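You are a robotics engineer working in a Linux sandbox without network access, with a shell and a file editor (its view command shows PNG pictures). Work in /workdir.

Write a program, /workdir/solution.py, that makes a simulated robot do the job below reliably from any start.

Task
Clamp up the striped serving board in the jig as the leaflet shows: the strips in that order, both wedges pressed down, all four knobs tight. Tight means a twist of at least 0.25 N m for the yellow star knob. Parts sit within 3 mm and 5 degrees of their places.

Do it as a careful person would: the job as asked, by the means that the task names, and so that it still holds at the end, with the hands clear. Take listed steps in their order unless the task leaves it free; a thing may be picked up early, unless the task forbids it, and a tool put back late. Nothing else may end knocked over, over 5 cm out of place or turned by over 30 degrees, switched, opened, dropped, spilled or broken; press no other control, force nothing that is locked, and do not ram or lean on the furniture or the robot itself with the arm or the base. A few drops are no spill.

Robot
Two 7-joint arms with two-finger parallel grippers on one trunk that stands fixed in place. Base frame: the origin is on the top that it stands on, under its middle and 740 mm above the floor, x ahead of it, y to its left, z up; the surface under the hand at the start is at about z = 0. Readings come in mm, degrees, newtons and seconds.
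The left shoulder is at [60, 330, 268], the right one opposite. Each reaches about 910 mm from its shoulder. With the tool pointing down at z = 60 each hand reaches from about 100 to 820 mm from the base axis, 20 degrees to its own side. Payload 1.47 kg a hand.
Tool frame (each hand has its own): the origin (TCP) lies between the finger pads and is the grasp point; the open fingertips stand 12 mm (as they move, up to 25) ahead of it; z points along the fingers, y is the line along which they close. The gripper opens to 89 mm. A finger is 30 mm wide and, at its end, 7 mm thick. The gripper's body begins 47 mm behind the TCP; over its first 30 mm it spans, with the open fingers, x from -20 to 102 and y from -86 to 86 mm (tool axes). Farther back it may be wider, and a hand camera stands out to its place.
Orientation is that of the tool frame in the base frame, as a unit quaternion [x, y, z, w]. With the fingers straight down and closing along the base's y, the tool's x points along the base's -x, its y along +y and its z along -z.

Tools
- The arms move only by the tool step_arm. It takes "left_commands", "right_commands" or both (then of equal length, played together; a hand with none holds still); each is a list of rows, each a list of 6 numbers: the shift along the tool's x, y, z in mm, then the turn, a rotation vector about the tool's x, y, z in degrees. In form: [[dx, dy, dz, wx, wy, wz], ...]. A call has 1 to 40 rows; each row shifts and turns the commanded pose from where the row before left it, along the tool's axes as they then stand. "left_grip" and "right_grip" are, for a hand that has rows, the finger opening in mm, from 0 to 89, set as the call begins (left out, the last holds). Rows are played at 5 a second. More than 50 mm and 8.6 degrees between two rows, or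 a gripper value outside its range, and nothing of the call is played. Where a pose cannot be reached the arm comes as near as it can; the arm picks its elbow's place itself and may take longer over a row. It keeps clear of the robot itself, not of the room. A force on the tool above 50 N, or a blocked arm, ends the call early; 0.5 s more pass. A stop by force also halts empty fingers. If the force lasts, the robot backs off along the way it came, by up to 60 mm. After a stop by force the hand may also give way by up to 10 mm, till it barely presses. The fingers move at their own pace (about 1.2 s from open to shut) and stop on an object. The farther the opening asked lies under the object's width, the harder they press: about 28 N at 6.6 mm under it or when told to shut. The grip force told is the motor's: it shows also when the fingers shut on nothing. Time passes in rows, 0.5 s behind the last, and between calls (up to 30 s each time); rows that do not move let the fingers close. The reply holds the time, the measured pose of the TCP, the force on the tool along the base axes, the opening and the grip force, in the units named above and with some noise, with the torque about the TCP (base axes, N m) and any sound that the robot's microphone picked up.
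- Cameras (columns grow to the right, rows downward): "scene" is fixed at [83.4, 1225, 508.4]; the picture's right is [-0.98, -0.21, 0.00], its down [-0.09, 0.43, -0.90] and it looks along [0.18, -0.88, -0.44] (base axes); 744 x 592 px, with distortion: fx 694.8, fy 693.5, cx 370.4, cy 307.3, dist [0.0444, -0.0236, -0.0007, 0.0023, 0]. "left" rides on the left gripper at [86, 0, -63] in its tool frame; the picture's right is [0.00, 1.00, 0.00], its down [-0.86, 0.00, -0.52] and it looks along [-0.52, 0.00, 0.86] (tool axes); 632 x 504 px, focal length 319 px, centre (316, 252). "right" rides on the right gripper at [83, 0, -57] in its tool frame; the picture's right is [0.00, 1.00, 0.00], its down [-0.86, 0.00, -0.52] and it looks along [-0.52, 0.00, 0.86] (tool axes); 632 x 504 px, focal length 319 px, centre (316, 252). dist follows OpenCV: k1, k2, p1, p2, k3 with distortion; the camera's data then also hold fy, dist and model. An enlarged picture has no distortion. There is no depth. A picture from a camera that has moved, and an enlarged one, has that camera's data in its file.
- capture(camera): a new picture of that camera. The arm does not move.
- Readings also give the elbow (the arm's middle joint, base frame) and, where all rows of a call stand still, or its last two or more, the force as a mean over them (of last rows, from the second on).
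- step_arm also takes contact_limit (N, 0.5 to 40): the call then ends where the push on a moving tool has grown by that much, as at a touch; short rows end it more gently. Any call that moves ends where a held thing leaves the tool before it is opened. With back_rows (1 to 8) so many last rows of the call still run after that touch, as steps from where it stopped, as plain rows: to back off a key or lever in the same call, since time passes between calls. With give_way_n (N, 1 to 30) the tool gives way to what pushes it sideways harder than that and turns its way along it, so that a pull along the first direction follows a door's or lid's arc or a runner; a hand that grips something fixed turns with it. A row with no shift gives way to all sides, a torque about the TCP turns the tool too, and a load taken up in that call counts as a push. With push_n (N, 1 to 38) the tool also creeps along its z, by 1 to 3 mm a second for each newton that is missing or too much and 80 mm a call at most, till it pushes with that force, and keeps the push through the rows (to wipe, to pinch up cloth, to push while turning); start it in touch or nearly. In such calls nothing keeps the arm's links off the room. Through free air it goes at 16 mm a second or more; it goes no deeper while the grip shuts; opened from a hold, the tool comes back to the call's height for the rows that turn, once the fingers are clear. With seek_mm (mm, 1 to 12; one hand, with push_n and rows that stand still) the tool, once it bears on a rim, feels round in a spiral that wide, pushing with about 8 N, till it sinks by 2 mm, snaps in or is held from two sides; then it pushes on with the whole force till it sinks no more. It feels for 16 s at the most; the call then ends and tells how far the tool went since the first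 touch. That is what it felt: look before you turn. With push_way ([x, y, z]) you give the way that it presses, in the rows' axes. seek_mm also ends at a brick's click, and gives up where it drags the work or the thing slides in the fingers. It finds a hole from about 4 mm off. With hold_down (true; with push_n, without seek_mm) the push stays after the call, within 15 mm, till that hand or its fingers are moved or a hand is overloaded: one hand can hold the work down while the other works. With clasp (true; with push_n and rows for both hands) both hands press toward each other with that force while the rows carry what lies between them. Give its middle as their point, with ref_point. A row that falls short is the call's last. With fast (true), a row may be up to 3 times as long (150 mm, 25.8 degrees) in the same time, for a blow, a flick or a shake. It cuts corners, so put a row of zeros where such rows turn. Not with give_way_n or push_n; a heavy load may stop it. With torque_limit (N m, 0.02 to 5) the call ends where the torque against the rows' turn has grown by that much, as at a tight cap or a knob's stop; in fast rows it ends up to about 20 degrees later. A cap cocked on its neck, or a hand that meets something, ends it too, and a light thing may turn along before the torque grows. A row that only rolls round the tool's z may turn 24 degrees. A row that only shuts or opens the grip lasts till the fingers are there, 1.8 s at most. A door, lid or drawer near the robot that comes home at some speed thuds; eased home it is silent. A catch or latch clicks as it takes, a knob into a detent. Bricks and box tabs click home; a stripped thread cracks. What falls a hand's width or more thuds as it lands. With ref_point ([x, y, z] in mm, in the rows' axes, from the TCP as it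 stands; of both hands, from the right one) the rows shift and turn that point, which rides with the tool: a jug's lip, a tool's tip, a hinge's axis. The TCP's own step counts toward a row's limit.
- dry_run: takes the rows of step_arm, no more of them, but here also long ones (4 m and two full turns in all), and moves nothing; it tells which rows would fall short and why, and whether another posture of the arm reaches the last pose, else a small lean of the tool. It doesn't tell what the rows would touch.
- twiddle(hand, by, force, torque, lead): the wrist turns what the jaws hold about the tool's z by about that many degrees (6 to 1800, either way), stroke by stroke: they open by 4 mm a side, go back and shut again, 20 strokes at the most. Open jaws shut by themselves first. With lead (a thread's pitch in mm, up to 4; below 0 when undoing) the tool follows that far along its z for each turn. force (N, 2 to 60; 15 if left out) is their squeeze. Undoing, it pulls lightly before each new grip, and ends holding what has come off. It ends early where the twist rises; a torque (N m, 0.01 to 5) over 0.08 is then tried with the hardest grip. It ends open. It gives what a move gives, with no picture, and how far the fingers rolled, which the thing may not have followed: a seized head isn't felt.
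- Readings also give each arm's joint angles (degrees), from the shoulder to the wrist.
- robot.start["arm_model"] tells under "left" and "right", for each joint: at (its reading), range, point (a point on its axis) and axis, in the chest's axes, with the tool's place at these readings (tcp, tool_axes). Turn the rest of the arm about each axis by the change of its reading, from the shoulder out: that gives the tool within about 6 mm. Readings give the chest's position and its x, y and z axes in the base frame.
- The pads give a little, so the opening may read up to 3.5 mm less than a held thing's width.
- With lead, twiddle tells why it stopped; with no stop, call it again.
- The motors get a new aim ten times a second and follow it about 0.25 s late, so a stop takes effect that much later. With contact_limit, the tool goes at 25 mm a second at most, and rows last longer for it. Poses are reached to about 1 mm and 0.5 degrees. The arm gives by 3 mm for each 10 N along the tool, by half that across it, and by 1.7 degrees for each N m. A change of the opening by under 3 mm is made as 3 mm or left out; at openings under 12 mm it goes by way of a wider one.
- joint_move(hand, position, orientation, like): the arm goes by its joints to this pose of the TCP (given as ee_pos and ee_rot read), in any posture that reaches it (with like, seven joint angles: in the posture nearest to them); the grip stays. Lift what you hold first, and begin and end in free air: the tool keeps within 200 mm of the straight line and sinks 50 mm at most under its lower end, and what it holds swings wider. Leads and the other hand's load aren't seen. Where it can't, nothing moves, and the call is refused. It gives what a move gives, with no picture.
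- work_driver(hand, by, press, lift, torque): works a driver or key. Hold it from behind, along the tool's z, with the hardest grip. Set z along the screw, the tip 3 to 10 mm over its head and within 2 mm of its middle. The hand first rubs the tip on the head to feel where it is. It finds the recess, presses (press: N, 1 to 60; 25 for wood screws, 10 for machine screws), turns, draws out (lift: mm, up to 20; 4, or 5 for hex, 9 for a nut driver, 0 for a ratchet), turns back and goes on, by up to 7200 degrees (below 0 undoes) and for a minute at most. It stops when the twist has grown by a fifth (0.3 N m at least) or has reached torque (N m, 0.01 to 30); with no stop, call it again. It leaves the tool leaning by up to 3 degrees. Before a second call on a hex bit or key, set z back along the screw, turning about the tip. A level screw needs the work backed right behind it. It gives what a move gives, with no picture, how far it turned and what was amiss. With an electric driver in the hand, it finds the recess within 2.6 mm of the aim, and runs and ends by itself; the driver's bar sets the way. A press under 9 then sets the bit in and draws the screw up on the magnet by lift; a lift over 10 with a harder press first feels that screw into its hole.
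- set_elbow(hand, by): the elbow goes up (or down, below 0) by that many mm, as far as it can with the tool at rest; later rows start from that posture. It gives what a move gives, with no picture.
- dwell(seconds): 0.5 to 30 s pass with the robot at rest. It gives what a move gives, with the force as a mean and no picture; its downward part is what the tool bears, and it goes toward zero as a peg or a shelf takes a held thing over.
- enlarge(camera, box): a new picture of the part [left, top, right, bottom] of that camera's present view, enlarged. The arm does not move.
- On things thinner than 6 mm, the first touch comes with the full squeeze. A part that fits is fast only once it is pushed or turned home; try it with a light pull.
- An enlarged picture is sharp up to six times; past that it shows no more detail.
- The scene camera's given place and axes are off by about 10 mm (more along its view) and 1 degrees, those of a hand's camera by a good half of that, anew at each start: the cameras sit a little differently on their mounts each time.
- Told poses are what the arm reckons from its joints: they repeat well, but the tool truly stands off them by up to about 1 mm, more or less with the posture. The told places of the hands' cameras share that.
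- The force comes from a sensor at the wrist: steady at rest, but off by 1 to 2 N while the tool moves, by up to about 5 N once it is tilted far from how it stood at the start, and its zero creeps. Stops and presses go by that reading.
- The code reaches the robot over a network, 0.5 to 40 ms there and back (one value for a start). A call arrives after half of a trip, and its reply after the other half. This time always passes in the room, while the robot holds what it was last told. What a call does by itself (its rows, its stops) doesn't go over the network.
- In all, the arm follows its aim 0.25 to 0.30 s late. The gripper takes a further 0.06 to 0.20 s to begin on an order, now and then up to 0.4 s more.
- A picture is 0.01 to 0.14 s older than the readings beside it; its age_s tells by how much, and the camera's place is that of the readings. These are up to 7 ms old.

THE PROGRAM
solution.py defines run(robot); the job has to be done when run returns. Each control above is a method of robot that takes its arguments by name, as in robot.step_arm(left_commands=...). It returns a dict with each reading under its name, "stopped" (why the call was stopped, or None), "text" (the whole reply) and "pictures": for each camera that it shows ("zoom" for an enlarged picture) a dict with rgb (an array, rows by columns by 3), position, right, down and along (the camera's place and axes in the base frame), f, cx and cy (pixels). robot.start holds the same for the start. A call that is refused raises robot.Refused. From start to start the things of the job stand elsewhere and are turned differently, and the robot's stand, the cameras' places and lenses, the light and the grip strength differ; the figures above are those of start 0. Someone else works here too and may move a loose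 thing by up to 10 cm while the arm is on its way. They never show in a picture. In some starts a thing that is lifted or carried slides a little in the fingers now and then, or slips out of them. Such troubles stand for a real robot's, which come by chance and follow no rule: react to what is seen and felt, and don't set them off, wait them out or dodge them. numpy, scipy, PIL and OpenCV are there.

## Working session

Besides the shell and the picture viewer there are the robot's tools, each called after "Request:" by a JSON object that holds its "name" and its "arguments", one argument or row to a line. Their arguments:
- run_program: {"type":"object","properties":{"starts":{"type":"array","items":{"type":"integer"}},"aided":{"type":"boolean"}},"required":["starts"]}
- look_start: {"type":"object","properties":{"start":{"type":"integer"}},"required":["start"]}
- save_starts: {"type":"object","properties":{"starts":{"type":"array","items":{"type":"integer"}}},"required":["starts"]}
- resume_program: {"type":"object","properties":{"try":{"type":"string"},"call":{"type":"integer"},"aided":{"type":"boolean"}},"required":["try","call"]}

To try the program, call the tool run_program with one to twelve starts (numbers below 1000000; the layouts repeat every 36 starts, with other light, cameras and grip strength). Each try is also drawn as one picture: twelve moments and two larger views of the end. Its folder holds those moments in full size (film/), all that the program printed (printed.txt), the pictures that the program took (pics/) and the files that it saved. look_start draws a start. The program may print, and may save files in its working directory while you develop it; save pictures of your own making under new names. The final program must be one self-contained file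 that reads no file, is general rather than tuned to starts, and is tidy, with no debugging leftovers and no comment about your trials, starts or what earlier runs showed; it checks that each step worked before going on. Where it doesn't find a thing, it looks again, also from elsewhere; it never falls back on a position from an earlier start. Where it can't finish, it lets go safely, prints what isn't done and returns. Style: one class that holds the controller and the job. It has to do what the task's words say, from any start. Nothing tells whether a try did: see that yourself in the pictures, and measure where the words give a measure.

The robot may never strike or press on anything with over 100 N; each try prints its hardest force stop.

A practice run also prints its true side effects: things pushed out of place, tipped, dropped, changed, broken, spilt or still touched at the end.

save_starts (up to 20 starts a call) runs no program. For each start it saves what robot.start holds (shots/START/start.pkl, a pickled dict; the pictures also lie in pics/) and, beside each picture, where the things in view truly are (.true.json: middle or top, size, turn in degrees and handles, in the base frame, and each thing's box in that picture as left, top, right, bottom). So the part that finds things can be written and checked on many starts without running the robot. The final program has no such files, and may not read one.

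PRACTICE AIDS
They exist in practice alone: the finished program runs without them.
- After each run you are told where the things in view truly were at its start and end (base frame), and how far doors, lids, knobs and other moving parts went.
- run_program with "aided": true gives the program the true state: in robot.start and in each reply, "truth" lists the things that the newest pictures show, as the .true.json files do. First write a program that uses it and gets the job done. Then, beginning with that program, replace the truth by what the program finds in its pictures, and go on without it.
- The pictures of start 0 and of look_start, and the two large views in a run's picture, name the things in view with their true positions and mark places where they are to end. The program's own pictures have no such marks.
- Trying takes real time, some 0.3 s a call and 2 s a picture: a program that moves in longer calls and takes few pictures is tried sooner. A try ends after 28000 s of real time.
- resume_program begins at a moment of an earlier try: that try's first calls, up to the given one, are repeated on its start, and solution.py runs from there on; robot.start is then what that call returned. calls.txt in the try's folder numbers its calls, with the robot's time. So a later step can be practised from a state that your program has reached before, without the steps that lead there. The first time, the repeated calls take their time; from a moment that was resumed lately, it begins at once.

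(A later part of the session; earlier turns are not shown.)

```bash
cd /workdir; cat src/a_geometry.py src/b_robot.py src/c_things.py
```

```text
"""Clamp up a striped serving board in its jig with two arms and their hand cameras.

Lengths are in mm, angles in degrees; a pose is a 4 x 4 matrix.
"""
from itertools import product
from types import SimpleNamespace as Record

import cv2
import numpy as np
from scipy.optimize import least_squares
from scipy.spatial import ConvexHull
from scipy.spatial.transform import Rotation

HANDS = ("left", "right")
inv = np.linalg.inv
norm = np.linalg.norm


# ---------------------------------------------------------------- poses and boxes

def pose(rot, pos):
    rot = np.asarray(rot, float)
    out = np.zeros(rot.shape[:-2] + (4, 4))
    out[..., :3, :3], out[..., :3, 3], out[..., 3, 3] = rot, pos, 1
    return out


def shift(x=0.0, y=0.0, z=0.0):
    return pose(np.eye(3), (x, y, z))


def turn(x=0.0, y=0.0, z=0.0):
    return pose(Rotation.from_rotvec((x, y, z), degrees=True).as_matrix(), 0)


def twist(six):
    """The pose for a shift and a rotation vector."""
    return shift(*six[:3]) @ turn(*six[3:])


def untwist(frame):
    return np.r_[frame[:3, 3], Rotation.from_matrix(frame[:3, :3]).as_rotvec(degrees=True)]


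def moved(frame, points):
    return np.asarray(points, float) @ frame[:3, :3].T + frame[:3, 3]


def raised(frames, height):
    return shift(z=height) @ frames


def apart(frame, other):
    """The distance and the angle between two poses."""
    change = untwist(inv(frame) @ other)
    return norm(change[:3]), norm(change[3:])


def downward(yaw=0.0, tilt=0.0):
    """Fingers down, the camera's side toward yaw; a tilt swings the fingers to that side."""
    return turn(z=yaw) @ turn(x=180) @ turn(y=tilt)


def block(x, y, z):
    """A box from its three ranges: the pose of its middle and its half sizes."""
    ranges = np.array([x, y, z], float)
    return shift(*ranges.mean(1)), np.ptp(ranges, axis=1) / 2


def post(x, y, radius, z):
    """An upright cylinder as four boxes that make an octagon."""
    middle, half = block((-radius, radius), (-0.42 * radius, 0.42 * radius), z)
    return [(shift(x, y) @ turn(z=a) @ middle, half) for a in (0, 45, 90, 135)]


def carried(frame, boxes):
    return [(frame @ middle, half) for middle, half in boxes]


def cube(half):
    return block(*[(-half, half)] * 3)


def corners(box):
    return moved(box[0], np.array(list(product((-1, 1), repeat=3))) * box[1])


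def clearance(frames, body, obstacles):
    """For each frame, how far the body's boxes stay from the obstacles (separating axes)."""
    frames = np.reshape(frames, (-1, 4, 4))
    least = np.full(len(frames), 60.0)
    if not (body and obstacles):
        return least
    here, a = frames[:, None] @ np.array([b[0] for b in body]), np.array([b[1] for b in body])
    there, b = inv(np.array([o[0] for o in obstacles])), np.array([o[1] for o in obstacles])
    offset = np.einsum("oij,nbj->nboi", there[:, :3], here[..., 3])
    near = norm(np.maximum(abs(offset) - b, 0), axis=-1) - norm(a, axis=1)[:, None] < 60
    n, i, k = np.nonzero(near)
    rot, offset = there[k, :3, :3] @ here[n, i, :3, :3], offset[n, i, k]
    own, other = rot.transpose(0, 2, 1), np.broadcast_to(np.eye(3), rot.shape)
    crossed = np.cross(own[:, :, None], other[:, None]).reshape(-1, 9, 3)
    axes = np.concatenate([own, other, crossed], 1)
    gap = (abs(axes @ offset[..., None]) - abs(axes @ rot) @ a[i, :, None]
           - abs(axes) @ b[k, :, None])[..., 0]
    length = norm(axes, axis=2)
    gap = np.where(length > 0.05, gap / np.maximum(length, 0.05), -np.inf)
    np.minimum.at(least, n, gap.max(1, initial=-np.inf))
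    return least


# ---------------------------------------------------------------- the robot

def fingertip(opening):
    """How far the fingertips stand ahead of the TCP; the fingers swing on 55 mm links."""
    return np.sqrt(55 ** 2 - (opening / 2 - 9) ** 2) - 30


def hand_boxes(opening):
    """Finger plates, their ribs and hinges, then knuckles, body, camera and wrist."""
    tip, pad, knuckle = fingertip(opening), opening / 2, 54 + 0.36 * opening
    fingers = [block((-wide, wide), (side * pad, side * (pad + thick)), (tip - far, tip - near))
               for wide, thick, near, far in ((15, 7.2, 0, 40), (10, 13.3, 8, 40), (15, 22, 40, 60))
               for side in (-1, 1)]
    return fingers + [block((-15, 15), (-knuckle, knuckle), (-72, -35)),
                      block((-35, 35), (-53, 53), (-150, -47)),
                      block((-60, 75), (-20, 20), (-135, -80)),
                      block((66, 108), (-20, 20), (-95, -50)),
                      block((-42, 42), (-42, 42), (-290, -150))]


def stand_boxes(shoulders):
    """The two arms' columns and the mast between them."""
    boxes = post(0, 0, 47, (0, 50)) + [block((-120, 50), (-26, 26), (50, 118))]
    boxes += carried(shift(z=100) @ turn(y=-18), [block((-22, 22), (-22, 22), (0, 900))])
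    for x, y, z in shoulders:
        boxes += post(x, y, 64, (0, 12)) + post(x, y, 48, (12, z + 50))
    return boxes


def forward(arm, joints):
    """Tool poses, joint points and joint axes for many postures."""
    angles = np.radians(np.atleast_2d(joints) - arm.at)
    rot, pos = np.tile(np.eye(3), (len(angles), 1, 1)), np.zeros((len(angles), 3))
    points, axes = [], []
    for point, axis, angle in zip(arm.point, arm.axis, angles.T[:, :, None, None]):
        points.append(rot @ point + pos)
        axes.append(rot @ axis)
        skew = np.cross(np.eye(3), axis)
        rot = rot @ (np.eye(3) + np.sin(angle) * skew + (1 - np.cos(angle)) * skew @ skew)
        pos = points[-1] - rot @ point
    return pose(rot, pos) @ arm.tool, np.stack(points, 1), np.stack(axes, 1)


def natural_posture(arm, goals):
    """A first guess with the elbow up, the arm facing the wrist and the hand turned as asked."""
    wrist = goals[:, :3, 3] - 247 * goals[:, :3, 2] - arm.point[0]
    joints = np.tile([0.0, -10, 0, 120, 0, 60, 0], (len(goals), 1))
    joints[:, 0] = np.degrees(np.arctan2(wrist[:, 1], wrist[:, 0])) * arm.axis[0, 2]
    tool, _, axes = forward(arm, joints)
    rest = tool[:, :3, :3].transpose(0, 2, 1) @ goals[:, :3, :3]
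    roll = np.arctan2(rest[:, 1, 0] - rest[:, 0, 1], rest[:, 0, 0] + rest[:, 1, 1])
    joints[:, 6] = np.degrees(roll) * np.sign((axes[:, 6] * tool[:, :3, 2]).sum(1))
    return joints


def inverse(arm, goals, seeds=None):
    """Postures for many tool poses, and what each costs (infinite if out of reach)."""
    goals = np.reshape(goals, (-1, 4, 4))
    joints = natural_posture(arm, goals) if seeds is None else np.zeros((len(goals), 7)) + seeds
    low, high = arm.range[:, 0] + 4, arm.range[:, 1] - 4
    for step in range(45):
        joints = np.clip(joints, low, high)
        tool, points, axes = forward(arm, joints)
        swing = Rotation.from_matrix(goals[:, :3, :3] @ tool[:, :3, :3].transpose(0, 2, 1))
        miss = np.c_[goals[:, :3, 3] - tool[:, :3, 3], 200 * swing.as_rotvec()]
        jac = np.concatenate([np.cross(axes, tool[:, None, :3, 3] - points), 200 * axes], 2)
        cramped = np.maximum(joints - high + 25, 0) + np.minimum(joints - low - 25, 0)
        wish = -np.radians(0.4 * cramped + joints * [0, 0, 0.25, 0, 0.05, 0, 0]) * (step < 36)
        rest = miss - np.einsum("njk,nj->nk", jac, wish)
        pull = np.linalg.solve(jac.transpose(0, 2, 1) @ jac + 40 * np.eye(6), rest[..., None])
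        change = np.degrees(wish + (jac @ pull)[..., 0])
        joints = joints + change / np.maximum(abs(change).max(1, keepdims=True) / 20, 1)
    stretch = norm(points[:, 4] - points[:, 0], axis=1)
    cost = (((cramped / 25) ** 2).sum(1) + (joints[:, 2] / 90) ** 2 + (joints[:, 4] / 150) ** 2
            + np.maximum(1 - abs(joints[:, 5]) / 20, 0) + np.maximum(stretch - 600, 0) / 30)
    good = (norm(miss, axis=1) < 1) & (stretch < 642) & (points[:, 3, 2] > 200)
    return np.clip(joints, low, high), np.where(good, cost, np.inf)




# ---------------------------------------------------------------- the jig and the parts

# The jig's frame lies on the table under its middle, with y toward the fixed fence.
FLOOR, FENCE, BOARD, STUD_TOP, PITCH = 28.0, 93.0, 53.0, 79.0, 1.25
SCREWS = np.array([(x, y, 50.5) for x in (-135, 0, 135) for y in (-108, 108)])
STUDS = [(x, y) for x in (-96, 96) for y in (-108, 108)]
GUIDES = (-50, 50)
JIG = ([block((-150, 150), (-123, 123), (0, FLOOR))]
       + [block((-150, 150), (s * FENCE, s * 123), (FLOOR, 50.5)) for s in (-1, 1)]
       + [block((s * 128, s * 140), (-FENCE, FENCE), (FLOOR, 38)) for s in (-1, 1)]
       + [block((x - 18, x + 18), (-FENCE, -79), (FLOOR, 58)) for x in GUIDES]
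       + [block((x - 4, x + 4), (y - 4, y + 4), (50, STUD_TOP)) for x, y in STUDS])


def ring(radii, angles, z):
    angles = np.radians(angles)
    return np.c_[radii * np.cos(angles), radii * np.sin(angles), np.full(len(angles), z)]


def knob_solids():
    """The hub and five lobes, one of them along y."""
    spread = np.arange(-36, 37, 12)
    radii = 18.2 + 1.6 * np.cos(np.radians(5 * spread))
    solids = [np.vstack([ring(10.5, np.arange(0, 360, 30), z) for z in (-11, -3)])]
    for lobe in range(90, 450, 72):
        levels = [ring(radii * share, lobe + spread, z)
                  for share, z in ((1, -3), (1, 9), (0.9, 11))]
        solids.append(np.vstack(levels + [(0, 0, -3), (0, 0, 11)]))
    return solids


def stack_planes(solids):
    """The planes of several convex solids, repeated to one length."""
    longest = max(map(len, solids))
    return np.array([np.resize(planes, (longest, 4)) for planes in solids])


def edge_samples(solids):
    """Points along the solids' edges with the edge's way and the normals of its two faces."""
    hulls, rows = [ConvexHull(solid) for solid in solids], []
    for hull in hulls:
        for face, (corner, neighbours) in enumerate(zip(hull.simplices, hull.neighbors)):
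            for k, other in enumerate(neighbours):
                first, second = hull.equations[[face, other], :3]
                if other < face or first @ second > 0.999:
                    continue
                start, end = hull.points[np.delete(corner, k)]
                length = norm(end - start)
                count = max(1, round(length / (6 if length > 100 else 3)))
                rows += [(start + (end - start) * (i + 0.5) / count, (end - start) / length,
                          first, second) for i in range(count)]
    planes = stack_planes([np.unique(hull.equations.round(4), axis=0) for hull in hulls])
    rows = np.array(rows)
    outside = rows[:, 0] + 0.3 * (rows[:, 2] + rows[:, 3])
    buried = (np.einsum("skj,nj->nsk", planes[..., :3], outside) + planes[..., 3] < 0).all(2).any(1)
    return rows[~buried], planes


def grasps(sections, boxes):
    """Tool poses round each section (its frame closes along y), with widths and costs."""
    rows = []
    for section, width, cost in sections:
        ways = list(product(range(0, 360, 15), (6, 2, -2, -6), (0, 180)))
        frames = np.array([section @ turn(y=angle) @ downward(camera)
                           @ shift(z=depth - fingertip(width)) for angle, depth, camera in ways])
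        free = clearance(frames, hand_boxes(width + 8), boxes) > 1
        rows += [(frame, width, cost + (6 - way[1]) / 8)
                 for frame, way, good in zip(frames, ways, free) if good]
    return Record(**{name: np.array([row[k] for row in rows])
                     for k, name in enumerate(("frame", "width", "cost"))})


def part_kind(name, colour, count, boxes, rests, twins, sections, solids=None):
    """Rests are the ways it can lie on the table, twins the turns that leave it the same."""
    solids = solids or [corners(box) for box in boxes]
    points = np.vstack(solids)
    edges, planes = edge_samples(solids)
    return Record(name=name, colour=colour, count=count, boxes=boxes, points=points, edges=edges,
                  planes=planes, twins=twins, grasps=grasps(sections, boxes),
                  size=np.ptp(points, axis=0),
                  rests=[shift(z=-moved(rest, points)[:, 2].min()) @ rest for rest in rests])


def bar_kind(name, colour, count, length, width, height):
    box = shift(), np.array([length, width, height]) / 2
    sections = [(shift(x) @ turn(x=roll), across, abs(x) / 90)
                for x in (0, -45, 45, -80, 80) for roll, across in ((0, width), (90, height))]
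    return part_kind(name, colour, count, [box], [shift(), turn(x=90)],
                     [shift(), turn(z=180), turn(x=180), turn(y=180)], sections)


CHERRY = bar_kind("cherry strip", "cherry", 2, 250, 24, 25)
NARROW = bar_kind("narrow maple strip", "maple", 2, 250, 14, 25)
WALNUT = bar_kind("walnut strip", "walnut", 2, 250, 18, 25)
WIDE = bar_kind("wide maple strip", "maple", 1, 250, 28, 25)
OAK = bar_kind("oak bar", "oak", 2, 248, 28, 18)
PRESSURE_BAR = part_kind(
    "pressure bar", "green", 1,
    [block((-125, 125), (-10, 10), (-12, 12)), block((-22.5, 22.5), (-7, 7), (12, 32))],
    [shift(), turn(x=90)], [shift(), turn(z=180)],
    [(shift(z=23), 14, 0)] + [(shift(x) @ turn(x=roll), across, 1) for x in (-60, 60)
                              for roll, across in ((0, 20), (90, 24))])
WEDGE = part_kind(
    "wedge", "red", 2,
    [block((-12, 12), (-11.5, 11.5), (0, 30)), block((-12, 12), (-7.3, 11.5), (-30, 0))],
    [turn(x=82), turn(x=-90), shift(), turn(x=180), turn(y=90), turn(y=-90)], [shift()],
    [(shift(0, 3, z) @ turn(z=90), 24, cost) for z, cost in ((14, 0), (20, 0.3), (0, 0.3))]
    + [(shift(0, 3, 0) @ turn(x=90), 60, 1)],
    [np.array([(x, y, z) for x in (-12, 12)
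               for y, z in ((11.5, 30), (11.5, -30), (-3.1, -30), (-11.5, 30))])])
KNOB = part_kind(
    "knob", "yellow", 4, post(0, 0, 18, (-3, 11)) + post(0, 0, 10.5, (-11, -3)),
    [shift(), turn(x=180), turn(x=90)], [turn(z=a) for a in range(0, 360, 72)],
    [(turn(z=a), 35.5, 0) for a in range(0, 360, 72)], knob_solids())
STAND = part_kind("wedge stand", "oak", 1, [block((-50, 50), (-22, 22), (-15, 15))],
                  [shift()], [shift(), turn(z=180)], [])
KINDS = (CHERRY, NARROW, WALNUT, WIDE, OAK, PRESSURE_BAR, WEDGE, KNOB, STAND)
STRIPS = (CHERRY, NARROW, WALNUT, WIDE, WALNUT, NARROW, CHERRY)
```

```bash
cd /workdir; cat src/f_plans.py; sed -n 1,330p src/g_job.py
```

```text
# ---------------------------------------------------------------- choosing poses and ways

STILL = [0.0] * 6


def rows_along(frames, step, angle):
    """Rows for step_arm that lead straight from each frame to the next."""
    rows = []
    for start, end in zip(frames, frames[1:]):
        change = untwist(inv(start) @ end)
        count = int(max(norm(change[:3]) / step, norm(change[3:]) / angle)) + 1
        share = change / count
        rows += [np.r_[share[:3] @ turn(*share[3:] * k)[:3, :3], share[3:]].tolist()
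                 for k in range(count)]
    return rows


def link_spots(arm, joints):
    """Poses along the upper arm, the forearm and the wrist, for many postures."""
    points = forward(arm, joints)[1]
    spots = [points[:, a] + share * (points[:, b] - points[:, a])
             for a, b, shares in ((1, 2, (0.35, 0.7, 1)), (3, 4, (0, 0.25, 0.5, 0.75, 1)),
                                  (5, 6, (1,))) for share in shares]
    return pose(np.tile(np.eye(3), (len(points), len(spots), 1, 1)), np.stack(spots, 1))


def reach_costs(arm, tools, obstacles):
    """What each tool pose costs the arm, with its forearm clear of the obstacles."""
    joints, costs = inverse(arm, tools)
    good = np.isfinite(costs)
    if good.any():
        spots = link_spots(arm, joints[good])[:, 4:]
        room = clearance(spots, [cube(42)], obstacles).reshape(len(spots), -1).min(1)
        costs[good] += np.where(room > 0, np.maximum(1 - room / 30, 0), np.inf)
    return costs


def grasp_costs(arm, kind, frame, obstacles, costs, spare):
    """Adds to the costs of a kind's grasps those of coming down to it, or leaving it, at frame."""
    tools = frame @ kind.grasps.frame
    tilt = np.degrees(np.arccos(np.clip(-tools[:, 2, 2], -1, 1)))
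    costs = np.where(tilt < 56, costs + (tilt / 35) ** 2, np.inf)
    for width in np.unique(kind.grasps.width):
        some = np.flatnonzero(np.isfinite(costs) & (kind.grasps.width == width))
        shut = clearance(tools[some], hand_boxes(width), obstacles)
        low, near, high = (clearance(raised(tools[some], height), hand_boxes(width + spare), obstacles)
                           for height in (0, 8, 55))
        free = (np.minimum(shut, low) > 1.5) & (high > 4)
        costs[some] += np.where(free, np.maximum(1 - near / 10, 0), np.inf)
    for height in (0, 70):
        some = np.flatnonzero(np.isfinite(costs))
        if len(some):
            costs[some] += reach_costs(arm, raised(tools[some], height), obstacles) / 2
    return costs


def sweep(first, last):
    """The postures on the joints' straight way, a few degrees apart."""
    return np.linspace(first, last, int(abs(last - first).max() / 3) + 2)


def lifts(arm, frame, joints, body, obstacles):
    """The poses straight above a frame that the hand gets to freely, with their postures."""
    heights = np.arange(0, max(440 - frame[2, 3], 1), 15)
    frames = np.array([raised(frame, height) for height in heights])
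    postures, costs = inverse(arm, frames, joints)
    postures[0], costs[0] = joints, 0
    room = clearance(frames, body, obstacles)
    free = np.logical_and.accumulate((room > min(room[0] - 1, 2)) & np.isfinite(costs))
    steps = {k for k in (0, 2, 4, 7, 11, 16, 22, free.sum() - 1) if k < free.sum()}
    return [Record(frame=frames[k], joints=postures[k], height=heights[k], room=room[k])
            for k in sorted(steps)]


def outlooks(mount, middle, distances):
    """Tool poses whose camera has this point a little above its picture's centre, with costs."""
    frames, costs = [], []
    for yaw, tilt, (rank, distance) in product(range(0, 360, 30), (20, 5, 35, 50, -10),
                                               enumerate(distances)):
        frame = downward(yaw, tilt)
        frame[:3, 3] = middle - moved(frame @ mount, (0, -0.12 * distance, distance))
        frames.append(frame)
        costs.append(abs(tilt - 20) / 25 + rank)
    return np.array(frames), np.array(costs)


# ---------------------------------------------------------------- the controller and the job

class BoardClamper:
    """Works with one hand at a time, while the other one waits at its side."""

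    def __init__(self, robot):
        self.robot, self.state = robot, dict(robot.start)
        chest = pose(np.transpose(self.state["chest axes"]), self.state["chest position"])
        self.arms, self.mounts = {}, {}
        for hand in HANDS:
            model, picture = self.state["arm_model"][hand], self.state["pictures"][hand]
            self.arms[hand] = Record(
                at=np.array(model["at"]), range=np.array(model["range"]),
                point=moved(chest, model["point"]), axis=np.array(model["axis"]) @ chest[:3, :3].T,
                tool=chest @ pose(np.transpose(model["tool_axes"]), model["tcp"]))
            axes = np.transpose([picture["right"], picture["down"], picture["along"]])
            self.mounts[hand] = inv(self.tool(hand)) @ pose(axes, picture["position"])
        self.stand = stand_boxes([arm.point[0] for arm in self.arms.values()])
        self.room = [block((560, 1200), (-1200, 1200), (0, 290))]
        self.hand, self.jig, self.load = HANDS[0], None, None
        self.loose, self.placed, self.setbacks, self.aim = [], [], [], shift()
        self.knobs = {}

    # ------------------------------------------------------------ readings and plain moves

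    def tool(self, hand=None):
        hand = hand or self.hand
        return pose(Rotation.from_quat(self.state[hand + "_ee_rot"]).as_matrix(),
                    self.state[hand + "_ee_pos"])

    def reading(self, name):
        return np.array(self.state[f"{self.hand}_{name}"])

    def call(self, control, **arguments):
        """Runs a control and returns why it stopped, if it did."""
        try:
            reply = getattr(self.robot, control)(**arguments)
        except self.robot.Refused:
            return "refused"
        self.state.update(reply)
        if self.load and ("left the tool" in (reply.get("stopped") or "")
                          or self.reading("opening") < self.load.width - 4):
            self.load = None
            raise RuntimeError("the part slipped out of the fingers")
        return reply.get("stopped") or ""

    def play(self, rows, **options):
        """Plays the rows; false if something stopped them."""
        return not any(self.call("step_arm", **{self.hand + "_commands": rows[first:first + 40]},
                                 **options) for first in range(0, len(rows), 40))

    def grip(self, opening):
        self.play([STILL], **{self.hand + "_grip": float(min(opening, 89))})

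    def move(self, *frames, step=40, **options):
        return self.play(rows_along([self.tool(), *frames], step, 8) + [STILL], **options)

    def reach(self, *frames, exact=True):
        """Moves through free air to the last of the frames."""
        for _ in range(3):
            if not self.move(*frames):
                raise RuntimeError("the arm met something")
            frames = frames[-1:]
            distance, angle = apart(self.tool(), frames[0])
            if max(distance, 2 * angle) < (1.5 if exact else 6) or distance > 40:
                break
        if distance > 6 or angle > 3:
            raise RuntimeError("the arm fell short")

    def rise(self, height):
        self.reach(raised(self.tool(), height), exact=False)

    def feel(self, target, force, slow):
        """Moves toward the target till it touches, slowly at the end; the distance left."""
        way = self.tool()[:3, 3] - target[:3, 3]
        if norm(way) < slow + 5 or self.move(shift(*way * slow / norm(way)) @ target,
                                             step=5, contact_limit=force):
            self.move(target, step=2, contact_limit=force)
        return (self.tool()[:3, 3] - target[:3, 3]) @ way / norm(way)

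    # ------------------------------------------------------------ moving about the room

    def covers(self, but=None, hand=None):
        """Everything above the table that a hand can meet or that can hide a part from it."""
        other = HANDS[(hand or self.hand) == HANDS[0]]
        tool, joints = self.tool(other), self.state[other + "_joint angles"]
        if other == self.hand:
            tool = self.parking(other)
            joints = inverse(self.arms[other], tool)[0]
        boxes = self.room + self.stand + carried(tool, hand_boxes(89)[6:])
        boxes += carried(shift(*self.arms[other].point[0]), [cube(72)])
        boxes += [(spot, cube(48)[1]) for spot in link_spots(self.arms[other], joints)[0]]
        if self.jig is not None:
            boxes += carried(self.jig, JIG)
        for part in self.loose + self.placed:
            if part is not but:
                boxes += carried(part.frame, part.kind.boxes)
        return boxes

    def obstacles(self, but=None, hand=None, ground=0):
        """The covers and the table; a higher ground allows for things that lie there unseen."""
        return self.covers(but, hand) + [block((-1200, 1200), (-1200, 1200), (-500, ground))]

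    def body(self):
        """The hand with its load, in the tool's frame."""
        load = carried(self.load.held, self.load.kind.boxes) if self.load else []
        return hand_boxes(self.reading("opening")) + load

    def route(self, goal):
        """The lowest pair of poses over the hand and the goal with a clear way of the joints between."""
        arm, body, obstacles = self.arms[self.hand], self.body(), self.obstacles(ground=30)
        ends = product(lifts(arm, self.tool(), self.reading("joint angles"), body, obstacles),
                       lifts(arm, goal, inverse(arm, goal)[0][0], body, obstacles))
        ends = sorted(ends, key=lambda pair: pair[0].height + pair[1].height)
        for margin in (20, 8):
            for first, last in ends:
                if min(first.room, last.room) > margin:
                    postures = sweep(first.joints, last.joints)
                    if (clearance(forward(arm, postures)[0], body, obstacles).min() > margin
                            and clearance(link_spots(arm, postures)[:, 4:], [cube(36)], obstacles).min() > 0):
                        return first, last
        return None

    def travel(self, goal, detour=True):
        """Goes up, across by the joints, and down; by way of the open middle if need be."""
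        self.aim = goal
        distance, angle = apart(self.tool(), goal)
        if norm((goal - self.tool())[:2, 3]) > 10 or angle > 10:
            ends = self.route(goal)
            if not ends and not detour:
                raise RuntimeError("there is no way there")
            if not ends:
                side = np.sign(self.arms[self.hand].point[0][1])
                self.travel(shift(350, 80 * side, 330) @ downward(180), False)
                return self.travel(goal, False)
            if ends[0].height:
                self.reach(ends[0].frame, exact=False)
            self.swing(ends[1])
        if max(apart(self.tool(), goal)) > 1.5:
            self.reach(goal)

    def swing(self, end):
        """Goes by the joints in short hops, which keep to the way that was checked."""
        arm, joints = self.arms[self.hand], self.reading("joint angles")
        hops = np.linspace(joints, end.joints, int(abs(end.joints - joints)[:6].max() / 50) + 2)
        for first, last in zip(hops, hops[1:]):
            frames = forward(arm, sweep(first, last))[0]
            goal = end.frame if np.array_equal(last, hops[-1]) else frames[-1]
            stopped = self.call("joint_move", hand=self.hand, position=goal[:3, 3].tolist(),
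                                orientation=Rotation.from_matrix(goal[:3, :3]).as_quat().tolist(),
                                like=last.tolist())
            if stopped == "refused":
                self.reach(*frames[4:-1:4], goal, exact=False)
            elif stopped:
                raise RuntimeError("the arm met something")

    def parking(self, hand):
        x, y, _ = self.arms[hand].point[0]
        return shift(x + 235, y + 235 * np.sign(y), 420) @ downward(45 * np.sign(y))

    def use(self, hand):
        if hand != self.hand:
            self.travel(self.parking(self.hand))
            self.hand = hand

    def nearest_first(self, point):
        return sorted(HANDS, key=lambda hand: norm(self.arms[hand].point[0][:2] - point[:2])
                      - 150 * (hand == self.hand))

    def pose_costs(self, hand, frames, body, margin):
        """What it costs a hand to go to each of the frames; infinite if it can't be there."""
        obstacles = self.obstacles(hand=hand, ground=min(margin, 25))
        costs = np.where(clearance(frames, body, obstacles) > margin, 0.0, np.inf)
        free = np.isfinite(costs)
        if free.any():
            costs[free] += reach_costs(self.arms[hand], frames[free], obstacles)
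        return costs + self.blame(hand, frames) + [
            np.dot(apart(self.tool(hand), frame), (1 / 500, 1 / 150)) for frame in frames]

    def blame(self, hand, frames):
        """Costs for those of the frames at or under which this hand has had trouble before."""
        costs = np.zeros(len(frames))
        for failed, aim in self.setbacks:
            alike = (frames[:, :3, :3] * aim[:3, :3]).sum((1, 2)) > 2.9
            costs += 2 * alike * (failed == hand) * (norm((frames - aim)[:, :2, 3], axis=1) < 20)
        return costs

    def go_to_any(self, frames, opening, height):
        """Takes an empty hand to this height over the handiest of the frames, and returns that."""
        for hand in self.nearest_first(frames[0][:3, 3]):
            costs = self.pose_costs(hand, raised(np.array(frames), height), hand_boxes(opening), 3)
            if costs.min() < 6:
                self.use(hand)
                self.grip(opening)
                self.travel(raised(frames[costs.argmin()], height))
                return frames[costs.argmin()]
        raise RuntimeError("neither hand gets there")

    # ------------------------------------------------------------ looking

    def look(self):
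        self.call("capture", camera=self.hand)
        picture = self.state["pictures"][self.hand]
        view = make_view(picture, self.tool(), self.mounts[self.hand], self.reading("opening"))
        view.hand = self.hand
        return view

    def share_shown(self, hand, tool, points, planes):
        """The share of the points that the open hand's camera would show from this pose."""
        picture = self.robot.start["pictures"][hand]
        camera = tool @ self.mounts[hand]
        local = moved(inv(camera), points)
        field = 0.92 * np.array([picture["cx"], picture["cy"]]) / picture["f"]
        body = self.body() if self.load else hand_boxes(89)
        fingers = box_planes(carried(tool, body[:7] + body[11:]))
        return np.mean((abs(local[:, :2]) < field * local[:, 2:]).all(1)
                       & ~hidden(camera[:3, 3], points, np.vstack([fingers, planes])))

    def look_at(self, points, distance, but=None, unlike=(), hands=None):
        """A view of the points, from another side than the views given as unlike."""
        middle, options, loaded = points.mean(0), [], bool(self.load)
        for rank, hand in enumerate([self.hand] if loaded else hands or self.nearest_first(middle)):
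            frames, costs = outlooks(self.mounts[hand], middle, distance * np.array([1, 1.25, 1.6]))
            body = self.body() if self.load else hand_boxes(89)
            costs += self.pose_costs(hand, frames, body, 25) + rank
            for view in unlike:
                sides = [eye / norm(eye, axis=-1, keepdims=True) for eye in (
                    (frames @ self.mounts[hand])[:, :3, 3] - middle, view.camera[:3, 3] - middle)]
                costs += 5 * np.maximum(1 - norm(sides[0] - sides[1], axis=1) / 0.6, 0)
            planes = box_planes(self.covers(but, hand))
            options += [(costs[k] + 8 * (1 - self.share_shown(hand, frames[k], points, planes)),
                         hand, frames[k]) for k in np.argsort(costs)[:40] if np.isfinite(costs[k])]
        for _, hand, frame in sorted(options, key=lambda option: option[0])[:4]:
            try:
                self.use(hand)
                if not self.load and self.reading("opening") < 85:
                    self.grip(89)
                self.travel(frame)
                return self.look()
            except RuntimeError as trouble:
                if loaded and not self.load:
                    raise
                print(f"Looking from elsewhere: {trouble}.")
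        raise RuntimeError("there is nowhere to look from")

    def look_over(self, x, y, distance, **options):
        steps = np.array([-0.3, 0, 0.3]) * distance
        return self.look_at(grid(x + steps, y + steps, 65.0).reshape(-1, 3), distance, **options)

    def find_jig(self):
        """Looks over the table till the jig shows, and returns the views taken."""
        views = []
        for y in (100, -150, 400, -400):
            views.append(self.look_over(380, y * (1 if self.hand == "left" else -1), 440))
            self.jig = outline_jig(views, (400, 0), (400, 700), 5)
            if self.jig is not None:
                return views
        raise RuntimeError("the jig isn't to be seen")

    def calibrate(self, views):
        """Finds how this hand's camera sits, from the jig's screws in views that differ widely."""
        screws, hand = moved(self.jig, SCREWS + (0, 0, 2)), self.hand
        frames = np.concatenate([outlooks(self.mounts[hand], screws.mean(0) + (0, aside, 0),
                                          (240, 320, 420))[0] for aside in (-130, 0, 130)])
        planes = box_planes(self.covers())
        frames = np.array([frame for frame, cost in zip(frames, self.pose_costs(
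            hand, frames, hand_boxes(89), 40)) if cost < 4
            and self.share_shown(hand, frame, screws, planes) > 0.8])
        for _ in range(5):
            novelty = [min(np.dot(apart(view.tool, frame), (1, 2)) for view in views)
                       for frame in frames]
            self.travel(frames[np.argmax(novelty)])
            views.append(self.look())
        for slack in (18, 8, 4):
            jig, self.mounts[hand], agreed = fit_screws(views, self.jig, self.mounts[hand], slack)
            self.jig = jig @ turn(z=0 if guides_side(views, jig) > 0 else 180)
        if agreed < 12:
            raise RuntimeError("too few of the jig's screws were found")

    def track_jig(self, *views, guess=None):
        """Follows the jig, which is loose, by its screws; false if the views don't settle it."""
        jig, covers = self.jig if guess is None else guess, self.covers()
        covers = covers + carried(self.tool(), self.body()[11:]) if guess is None else []
        for slack in (6,) if guess is None else (14, 5):
            jig, _, agreed = fit_screws(views, jig, None, slack, covers)
        distance, angle = apart(self.jig, jig)
        if agreed < (2 if distance < 3 and angle < 1 else 4):
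            return False
        for part in self.placed:
            part.frame = jig @ inv(self.jig) @ part.frame
        self.jig = jig
        return True

    def refind_jig(self):
        """Looks at the whole jig from farther and farther off till its place is settled."""
        views = []
        for distance in (280, 360, 440):
            views.append(self.look_at(moved(self.jig, SCREWS + (0, 0, 2)), distance, unlike=views))
            if self.track_jig(views[-1]):
                return
            jig = outline_jig(views, self.jig[:2, 3], (340, 340), 4)
            if jig is not None and self.track_jig(
                    *views, guess=jig @ turn(z=180 * (apart(jig, self.jig)[1] > 90))):
                return
        raise RuntimeError("the jig's screws aren't to be seen")

    def hover(self, frame):
        """Takes the hand to a pose in the jig's frame and sees that jig and load are as thought."""
        self.travel(self.jig @ frame)
        view = self.look()
        if not self.track_jig(view):
            self.refind_jig()
            self.travel(self.jig @ frame)
            view = self.look()
        if self.load:
            self.track_load(view)

    def notice(self, view):
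        """Brings the list of loose parts up to date with a view."""
        for part in list(self.loose):
            covers = self.covers(part)
            if silhouette(part.kind, part.frame, view, box_planes(own_hand(view) + covers))[2] > 0.6:
                fit = fit_part(part.kind, part.frame, [view], covers, 9)
                distance = apart(view.camera, fit.frame)[0]
                if fit.agreement < 0.5:
                    self.forget(part)
                elif fit.score > 0.7 and distance < part.distance:
                    part.frame, part.distance = fit.frame, distance
```

```bash
cd /workdir; sed -n 330,785p src/g_job.py
```

```text
                    part.frame, part.distance = fit.frame, distance
        for group in FAMILIES:
            while any([self.recognise(view, group, outline)
                       for outline in blobs(view, group, self.covers())]):
                pass

    def forget(self, part):
        self.loose = [other for other in self.loose if other is not part]

    def recognise(self, view, group, outline):
        """Lists the part that makes an outline, if there is one."""
        x, y, _ = onto(view, outline, 10).mean(0)
        if not (-100 < x < 750 and abs(y - self.jig[1, 3]) < 680):
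            return False
        covers = self.covers()
        part = best_fit([(kind, frame) for kind in KINDS if kind.colour in group
                         for frame in guesses(kind, view, outline, 0)], [view], covers, 14)
        solid = covers[len(self.room):]
        if not part or part.score < 0.68 or clearance(part.frame, part.kind.boxes, solid)[0] < -6:
            return False
        part.distance = apart(view.camera, part.frame)[0]
        self.loose.append(part)
        return True

    def missing(self, kinds):
        return [kind for kind in kinds
                if sum(part.kind is kind for part in self.loose + self.placed) < kind.count]

    def search(self, kinds):
        """Looks round the table till all parts of these kinds are listed."""
        spots = [(x, self.jig[1, 3] + y) for x, ys in ((130, (200, -200, 0, 450, -450)),
                                                       (400, (400, -400, 0))) for y in ys]
        for x, y in spots:
            if not self.missing(kinds):
                return
            self.notice(self.look_over(x, y, 330))

    def survey(self):
        for self.hand in HANDS:
            self.rise(max(380 - self.tool()[2, 3], 1))
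        for self.hand in HANDS[::-1]:
            self.travel(self.parking(self.hand))
        views = self.find_jig()
        self.room = find_leaflet(views[-1], self.jig) + carried(shift(y=self.jig[1, 3]), [
            block((150, 1200), (side * 720, side * 1200), (0, 320)) for side in (-1, 1)])
        for hand in sorted(HANDS, key=lambda hand: hand != self.hand):
            self.use(hand)
            side = 1 if hand == "left" else -1
            own = [self.look_over(330, self.jig[1, 3] + side * 330, 440, hands=[hand])]
            own += [view for view in views if view.hand == hand]
            self.calibrate(own)
            for view in own:
                self.notice(view)
        self.search(KINDS)

    def inspect(self, part):
        """Looks closely at a loose part from two sides to settle what it is and how it lies."""
        points = moved(part.frame, np.vstack([corners(box) for box in part.kind.boxes]))
        distance = 140 + part.kind.size.max() / 2
        views = [self.look_at(points, distance, part)]
        if part.kind.size.max() < 100:
            views.append(self.look_at(points, distance, part, views, [self.hand]))
        self.forget(part)
        outline, covers = project(views[-1], moved(part.frame, part.kind.points)), self.covers()
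        fit = best_fit([(part.kind, part.frame)] + [
            (kind, frame) for kind in KINDS if family(kind) == family(part.kind)
            for frame in guesses(kind, views[-1], outline, 0)], views, covers, 14)
        if fit.score > 0.6:
            fit.distance = 0
            self.loose.append(fit)
        self.notice(views[-1])

    def sits(self, kind, goal):
        """Looks whether a part of this kind is at its place in the jig, and lists it if so."""
        points = moved(self.jig @ goal, np.vstack([corners(box) for box in kind.boxes]))
        points[:, 2] = max(points[:, 2].max(), BOARD) + 2
        view = self.look_at(points, 260)
        if not self.track_jig(view):
            self.refind_jig()
        fit = fit_part(kind, self.jig @ goal, [view], self.covers(), 6)
        distance, angle = apart(self.jig @ goal, fit.frame)
        if fit.agreement < 0.6 or distance > 2.5 or angle > 3:
            if fit.score > 0.6:
                self.loose.append(Record(kind=kind, frame=fit.frame, distance=0))
            return False
        self.placed.append(Record(kind=kind, frame=self.jig @ goal))
        return True

    # ------------------------------------------------------------ planning a part's way

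    def pick_costs(self, hand, part, frame):
        costs = part.kind.grasps.cost + self.blame(hand, frame @ part.kind.grasps.frame)
        return grasp_costs(self.arms[hand], part.kind, frame, self.obstacles(part, hand), costs, 7)

    def place_costs(self, hand, part, goal, costs):
        """For each of the kind's twins, the costs of its grasps with the part set into the jig."""
        kind, obstacles = part.kind, self.obstacles(part, hand)
        if kind is KNOB:
            angle = self.stroke_range(hand, goal[:2, 3])[1]
            upright = (kind.grasps.frame[:, 2, 2] < -0.999) & (angle >= 108)
            costs = np.where(upright, costs + (288 - angle) / 100, np.inf)
        if kind is OAK:
            ahead = -inv(kind.grasps.frame)[:, 0, 3]
            costs = costs + abs(ahead - 45) / 45
        return np.array([grasp_costs(self.arms[hand], kind, frame, obstacles,
                                     costs + self.blame(hand, frame @ kind.grasps.frame), 5)
                         for frame in self.jig @ goal @ np.array(kind.twins)])

    def direct_plan(self, part, frame, goal):
        """The best way for one hand to take a part that lies at frame to its goal."""
        plans = []
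        for hand in HANDS:
            costs = self.place_costs(hand, part, goal, self.pick_costs(hand, part, frame))
            twin, grasp = np.unravel_index(costs.argmin(), costs.shape)
            plans.append(Record(part=part, hand=hand, grasp=grasp, twin=part.kind.twins[twin], spot=None,
                                cost=costs.min() + 0.3 * (hand != self.hand)))
        return min(plans, key=lambda plan: plan.cost)

    def free_spots(self, part, rest):
        """Frames on the table where a part could lie with room round it, handy ones first."""
        ys = self.jig[1, 3] + np.arange(-480, 481, 40)
        frames = np.array([shift(x, y) @ turn(z=yaw) @ rest for x, y, yaw in product(
            range(160, 521, 40), ys, range(0, 360, 30))])
        room = clearance(frames, part.kind.boxes, self.covers(part))
        costs = norm(frames[:, :2, 3] - (330, self.jig[1, 3] / 2), axis=1) / 8 - np.minimum(room, 45)
        spots = []
        for k in np.argsort(costs):
            if room[k] > 20 and all(np.dot(apart(frames[k], spot), (1, 1.5)) > 100 for spot in spots):
                spots.append(frames[k])
                if len(spots) == 16:
                    break
        return spots

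    def relay_plan(self, part, goal):
        """The best way to lay a part down elsewhere, so that it can go to its goal from there."""
        best = Record(cost=np.inf)
        picks = {hand: self.pick_costs(hand, part, part.frame) for hand in HANDS}
        for spot in self.free_spots(part, part.kind.rests[0]):
            for hand, twin in product(HANDS, part.kind.twins[:4]):
                costs = grasp_costs(self.arms[hand], part.kind, spot @ twin,
                                    self.obstacles(part, hand), picks[hand], 7)
                if costs.min() < best.cost - 4:
                    cost = costs.min() + self.direct_plan(part, spot, goal).cost + 3
                    if cost < best.cost:
                        best = Record(part=part, hand=hand, grasp=costs.argmin(), spot=spot @ twin,
                                      cost=cost)
            if best.cost < 9:
                break
        return best

    def plan(self, kind, goal):
        parts = [part for part in self.loose if part.kind is kind]
        plans = [self.direct_plan(part, part.frame, goal) for part in parts]
        if not any(plan.cost < 7 for plan in plans):
            plans += [self.relay_plan(part, goal) for part in parts]
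        best = min(plans, key=lambda plan: plan.cost - (plan.cost < np.inf and plan.part.distance == 0),
                   default=None)
        if not best or np.isinf(best.cost):
            raise RuntimeError(f"no {kind.name} can be taken")
        return best

    # ------------------------------------------------------------ handling parts

    def pick(self, plan):
        part, kind = plan.part, plan.part.kind
        grasp, width = kind.grasps.frame[plan.grasp], kind.grasps.width[plan.grasp]
        self.use(plan.hand)
        room = clearance(raised(part.frame @ grasp, 8), hand_boxes(width + 7), self.obstacles(part))[0]
        self.grip(width + 7 + 2 * np.clip(room - 3, 0, 5))
        self.travel(raised(part.frame @ grasp, 55))
        view = self.look()
        fit = fit_part(kind, part.frame, [view], self.covers(part), 6, (4, 4, 0.3, 0.2, 0.2, 4))
        if fit.agreement < 0.6:
            part.distance = np.inf
            raise RuntimeError(f"the {kind.name} isn't where it was seen")
        part.frame, part.distance = fit.frame, np.inf
        self.reach(raised(part.frame @ grasp, 40))
        if self.feel(part.frame @ grasp, 6, 25) > 3:
            raise RuntimeError("the fingers met something")
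        self.grip(width - 8)
        if abs(self.reading("opening") - width) > 2.5:
            raise RuntimeError(f"the fingers didn't shut on the {kind.name}")
        offset = untwist(inv(self.tool()) @ part.frame @ grasp) * (1, 0, 1, 0, 1, 0)
        self.forget(part)
        self.load = Record(kind=kind, width=width, held=twist(offset) @ inv(grasp))
        self.load.seen = self.see_load(self.look(), self.load.held)
        self.rise(55)

    def release(self, spare):
        """Opens the fingers by this much and lists the load as a loose part."""
        load, self.load = self.load, None
        self.loose.append(Record(kind=load.kind, frame=self.tool() @ load.held, distance=np.inf))
        self.grip(load.width + spare)
        return self.loose[-1]

    def see_load(self, view, held):
        """Where the view shows the load in the tool's frame; None if it shows it badly."""
        fit = fit_part(self.load.kind, view.tool @ held, [view], self.covers(), 6,
                       (4, 0.3, 4, 0.2, 4, 0.2), view.tool[:3, :3])
        return inv(view.tool) @ fit.frame if fit.agreement > 0.8 else None

    def track_load(self, view):
        """Follows a slide between the pads, against how the load looked when it was gripped."""
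        load = self.load
        seen = None if load.seen is None else self.see_load(view, load.seen)
        if seen is not None and abs(moved(seen - load.seen, load.kind.points)).max() > 1.2:
            load.held, load.seen = seen @ inv(load.seen) @ load.held, seen

    def put_down(self, spot):
        self.travel(raised(spot @ inv(self.load.held), 55))
        self.track_load(self.look())
        target = spot @ inv(self.load.held)
        self.reach(raised(target, 40))
        if self.feel(raised(target, -5), 5, 20) > 11:
            raise RuntimeError("something lies in the way")
        self.release(12).frame = spot
        self.rise(55)

    def fetch(self, kind, goal):
        """Brings a part over its goal in the jig; returns the goal turned as the part is held."""
        for _ in range(12):
            if not any(part.kind is kind for part in self.loose):
                self.search([kind])
            plan = self.plan(kind, goal)
            if plan.part.distance > 0:
                self.use(plan.hand)
                self.inspect(plan.part)
                continue
            self.pick(plan)
            if plan.spot is not None:
                self.put_down(plan.spot)
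                continue
            goal = goal @ plan.twin
            self.hover(raised(goal @ inv(self.load.held), 70))
            return goal
        raise RuntimeError(f"the {kind.name} couldn't be brought to the jig")

    def insert(self, goal, depth, offsets):
        """Lowers the load to its goal; where it catches within that depth, tries beside it."""
        height = depth + 12
        for x, y in [(0, 0)] + offsets:
            target = self.jig @ shift(x, y) @ goal @ inv(self.load.held)
            self.reach(raised(target, height))
            height = self.feel(raised(target, -4), 5, depth + 8) - 4
            if height < 2.5:
                return
            self.rise(5)
            height += 5
        raise RuntimeError(f"the {self.load.kind.name} doesn't go in")

    def recover(self):
        """Gets the hand clear and empty after something went wrong."""
        if not self.load and self.tool()[2, 3] < 150:
            self.grip(self.reading("opening") + 8)
        self.move(raised(self.tool(), max(150 - self.tool()[2, 3], 0)))
        if self.load:
            part = Record(kind=self.load.kind)
            for spot, twin in product(self.free_spots(part, part.kind.rests[0]), part.kind.twins):
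                tool = (spot @ twin @ inv(self.load.held))[None]
                if tool[0, 2, 2] < -0.5 and self.pose_costs(
                        self.hand, tool, hand_boxes(self.load.width + 12), 1)[0] < 5:
                    self.put_down(spot @ twin)
                    break
        else:
            self.notice(self.look_over(*self.tool()[:2, 3], 300))

    # ------------------------------------------------------------ the steps of the job

    def lay_strip(self, number):
        """Sets a strip down with room for a finger, then pushes it against the others."""
        kind = STRIPS[number]
        width = kind.size[1]
        back = FENCE - sum(strip.size[1] for strip in STRIPS[:number + 1])
        goal = shift(0, back + width / 2, FLOOR + kind.size[2] / 2)
        spot = shift(y=-18) @ goal
        strip = next((part for part in self.loose if part.kind is kind and any(
            np.less(apart(self.jig @ goal, part.frame @ twin), (21, 4)).all() for twin in kind.twins)), None)
        if not strip:
            self.insert(self.fetch(kind, spot), 12, [(3, 0), (-3, 0), (6, 0), (-6, 0)])
            strip = self.release(5)
            self.rise(60)
        tips, thickness = (BOARD - 6.5, 7.2) if number == len(STRIPS) - 1 else (FLOOR + 4, 13.3)
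        behind = self.jig @ shift(0, back - 22 - thickness, tips + fingertip(0))
        self.forget(strip)
        behind = self.go_to_any([behind @ downward(yaw) for yaw in (0, 180)], 0, 55)
        if self.feel(behind, 5, 30) > 3:
            raise RuntimeError("there is no room behind the strip")
        toward = self.jig[:3, 1]
        self.feel(shift(*26 * toward) @ behind, 7, 30)
        self.reach(shift(*-5 * toward) @ self.tool())
        self.rise(60)
        if not self.sits(kind, goal):
            raise RuntimeError(f"the {kind.name} isn't in its place")

    def lay_pressure_bar(self):
        back = FENCE - sum(strip.size[1] for strip in STRIPS)
        goal = shift(0, back - 10, FLOOR + 12)
        self.insert(self.fetch(PRESSURE_BAR, shift(y=-6) @ goal), 12, [(3, 0), (-3, 0), (6, 0), (-6, 0)])
        self.reach(raised(self.tool(), 2))
        self.feel(shift(*10 * self.jig[:3, 1]) @ self.tool(), 8, 12)
        self.forget(self.release(12))
        self.rise(60)
        if not self.sits(PRESSURE_BAR, goal):
            raise RuntimeError("the pressure bar isn't in its place")

    def set_wedge(self, x):
        goal = shift(x, -78.5, 58)
        self.insert(self.fetch(WEDGE, shift(0, -1, 4) @ goal), 30,
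                    [(0, -2), (0, 2), (1.5, 0), (-1.5, 0), (0, -4), (0, 4), (3, 0), (-3, 0)])
        self.forget(self.release(10))
        self.rise(60)
        if not self.sits(WEDGE, raised(goal, 1)):
            raise RuntimeError("the wedge isn't in its guide")

    def press_wedge(self, x):
        top = self.jig @ shift(x, -78.5, 88 + fingertip(0))
        top = self.go_to_any([top @ downward(yaw) for yaw in range(0, 360, 90)], 0, 25)
        self.feel(raised(top, -4), 6, 30)
        self.play([STILL] * 8, push_n=36)
        height = self.tool()[2, 3] - top[2, 3]
        self.play([[0, 0, -7, 0, 0, 0]] * 5)
        if height > 2:
            raise RuntimeError("the wedge doesn't go down")

    def lay_oak_bar(self, x):
        goal = shift(x, 0, BOARD + 9) @ turn(z=90)
        self.insert(self.fetch(OAK, goal), 28, [(x, y) for x, y in ring(2.5, np.arange(0, 360, 60), 0)[:, :2]])
        self.forget(self.release(12))
        self.rise(60)
        if not self.sits(OAK, goal):
            raise RuntimeError("the oak bar isn't on its studs")

    def stroke_range(self, hand, stud):
        """The first tool pose and the angle of the longest stroke that a hand has at a stud."""
        arm = self.arms[hand]
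        frames = np.array([shift(*stud) @ downward(yaw) for yaw in range(0, 360, 18)])
        tools = raised(self.jig @ frames, BOARD + 48)
        joints, costs = inverse(arm, tools)
        room = clearance(tools, hand_boxes(54), self.stand + self.room)
        free = (costs < 4) & (abs(joints[:, 6]) < 160) & (room > 8)
        order = np.argsort(joints[:, 6] * (arm.axis[6] @ arm.tool[:3, 2]))
        best = max((run[free[run]] for run in np.split(order, np.flatnonzero(~free[order]))), key=len)
        return (frames[best[0]], 36 * ((len(best) - 1) // 2)) if len(best) else (None, 0)

    def roll(self, angle, **options):
        count = max(int(np.ceil(abs(angle) / 24)), 1)
        return self.play([[0, 0, 0, 0, 0, float(angle / count)]] * count, **options)

    def start_knob(self, stud):
        """Seats a knob on a stud and turns it till a light pull shows that the thread holds."""
        self.fetch(KNOB, shift(*stud, STUD_TOP + 11))
        for x, y, _ in [(0, 0, 0), *ring(2.5, (0, 180, 90, 270), 0)]:
            first, angle = self.stroke_range(self.hand, stud)
            middle = self.load.held[:3, 3]
            seat = shift(x, y, STUD_TOP + 11) @ first @ shift(*-middle)
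            self.travel(raised(self.jig @ seat, 12))
            self.feel(raised(self.jig @ seat, -5), 4, 17)
            self.roll(angle, push_n=5, ref_point=middle.tolist())
            if not self.play([[0, 0, -1, 0, 0, 0]] * 8, contact_limit=4):
                break
            self.hover(raised(inv(self.jig) @ self.tool(), 60))
        else:
            raise RuntimeError("the knob's thread doesn't catch")
        self.forget(self.release(10))
        self.knobs[stud] = Record(hand=self.hand, turned=angle, offset=np.zeros(3))
        self.placed.append(Record(kind=KNOB, frame=self.jig @ shift(*stud, STUD_TOP + 7)))

    def round_knob(self, stud, share):
        """Sets the open fingers round a knob, this share into the stroke; returns the stroke's angle."""
        knob = self.knobs[stud]
        first, angle = self.stroke_range(knob.hand, stud)
        middle = max(STUD_TOP + 10 - PITCH * knob.turned / 360, BOARD + 29)
        frame = shift(*knob.offset) @ raised(first, middle + fingertip(35.5)) @ turn(z=share * angle)
        if self.hand == knob.hand and norm((self.tool() - self.jig @ frame)[:3, 3]) < 8:
            rolled = (untwist(inv(self.jig @ first) @ self.tool())[5] + 30) % 360 - 30
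            self.roll(share * angle - rolled)
            self.reach(self.jig @ frame)
        else:
            self.use(knob.hand)
            self.grip(46)
            self.hover(raised(frame, 70))
            self.reach(raised(self.jig @ frame, 28))
            if self.feel(self.jig @ frame, 6, 28) > 3:
                raise RuntimeError("the fingers met something")
        return angle

    def run_down(self, stud, limit=None):
        """Turns a knob down its stud, by so many degrees in all or till it meets the bar."""
        knob = self.knobs[stud]
        for _ in range(24):
            if limit and knob.turned >= limit:
                return
            angle = self.round_knob(stud, 0)
            angle = min(angle, limit - knob.turned) if limit else angle
            self.grip(26)
            if abs(self.reading("opening") - 36) > 2.5:
                raise RuntimeError("the fingers didn't shut on the knob")
            start = inv(self.jig) @ self.tool()
            knob.offset += start[:3, 1] * (start[:2, 1] @ (start[:2, 3] - stud - knob.offset[:2]))
            free = self.roll(angle, push_n=3, torque_limit=0.15)
            knob.turned += angle if free else untwist(inv(self.jig @ start) @ self.tool())[5] % 360
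            self.grip(46)
            if not free and knob.turned > 1500:
                return
        raise RuntimeError("the knob doesn't come down")

    def tighten(self, stud):
        for _ in range(6):
            angle = self.round_knob(stud, 0.5)
            if "torque asked" in self.call("twiddle", hand=self.hand, by=min(angle / 2, 108), force=40,
                                           torque=0.4, lead=PITCH):
                return
        raise RuntimeError("the knob doesn't get tight")

    def attempt(self, name, step, *arguments):
        for _ in range(5):
            try:
                return step(*arguments)
            except RuntimeError as trouble:
                print(f"{name}: {trouble}.")
                self.setbacks.append((self.hand, self.aim))
            try:
                self.recover()
            except RuntimeError as trouble:
                print(f"{name}: {trouble}.")
        raise RuntimeError(name)

    def steps(self):
        return ([("Finding the jig and the parts", self.survey)]
                + [(f"Laying strip {k + 1}", self.lay_strip, k) for k in range(len(STRIPS))]
                + [("Laying the pressure bar", self.lay_pressure_bar)]
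                + [("Setting a wedge", self.set_wedge, x) for x in GUIDES]
                + [("Pressing a wedge", self.press_wedge, x) for x in GUIDES]
                + [("Laying an oak bar", self.lay_oak_bar, x) for x in (-96, 96)]
                + [step for x in (-96, 96) for step in (
                    ("Starting a knob", self.start_knob, (x, -108)),
                    ("Running a knob down", self.run_down, (x, -108), 1400),
                    ("Starting a knob", self.start_knob, (x, 108)),
                    ("Running a knob down", self.run_down, (x, 108)),
                    ("Running a knob down", self.run_down, (x, -108)))]
                + [("Pressing a wedge again", self.press_wedge, x) for x in GUIDES]
                + [("Tightening a knob", self.tighten, stud) for stud in STUDS])

    def work(self):
        steps = self.steps()
        try:
            while steps:
                self.attempt(*steps[0])
                steps.pop(0)
        except RuntimeError:
            print("Not done:", "; ".join(step[0].lower() for step in steps))
        self.travel(self.parking(self.hand))


def run(robot):
    BoardClamper(robot).work()
```

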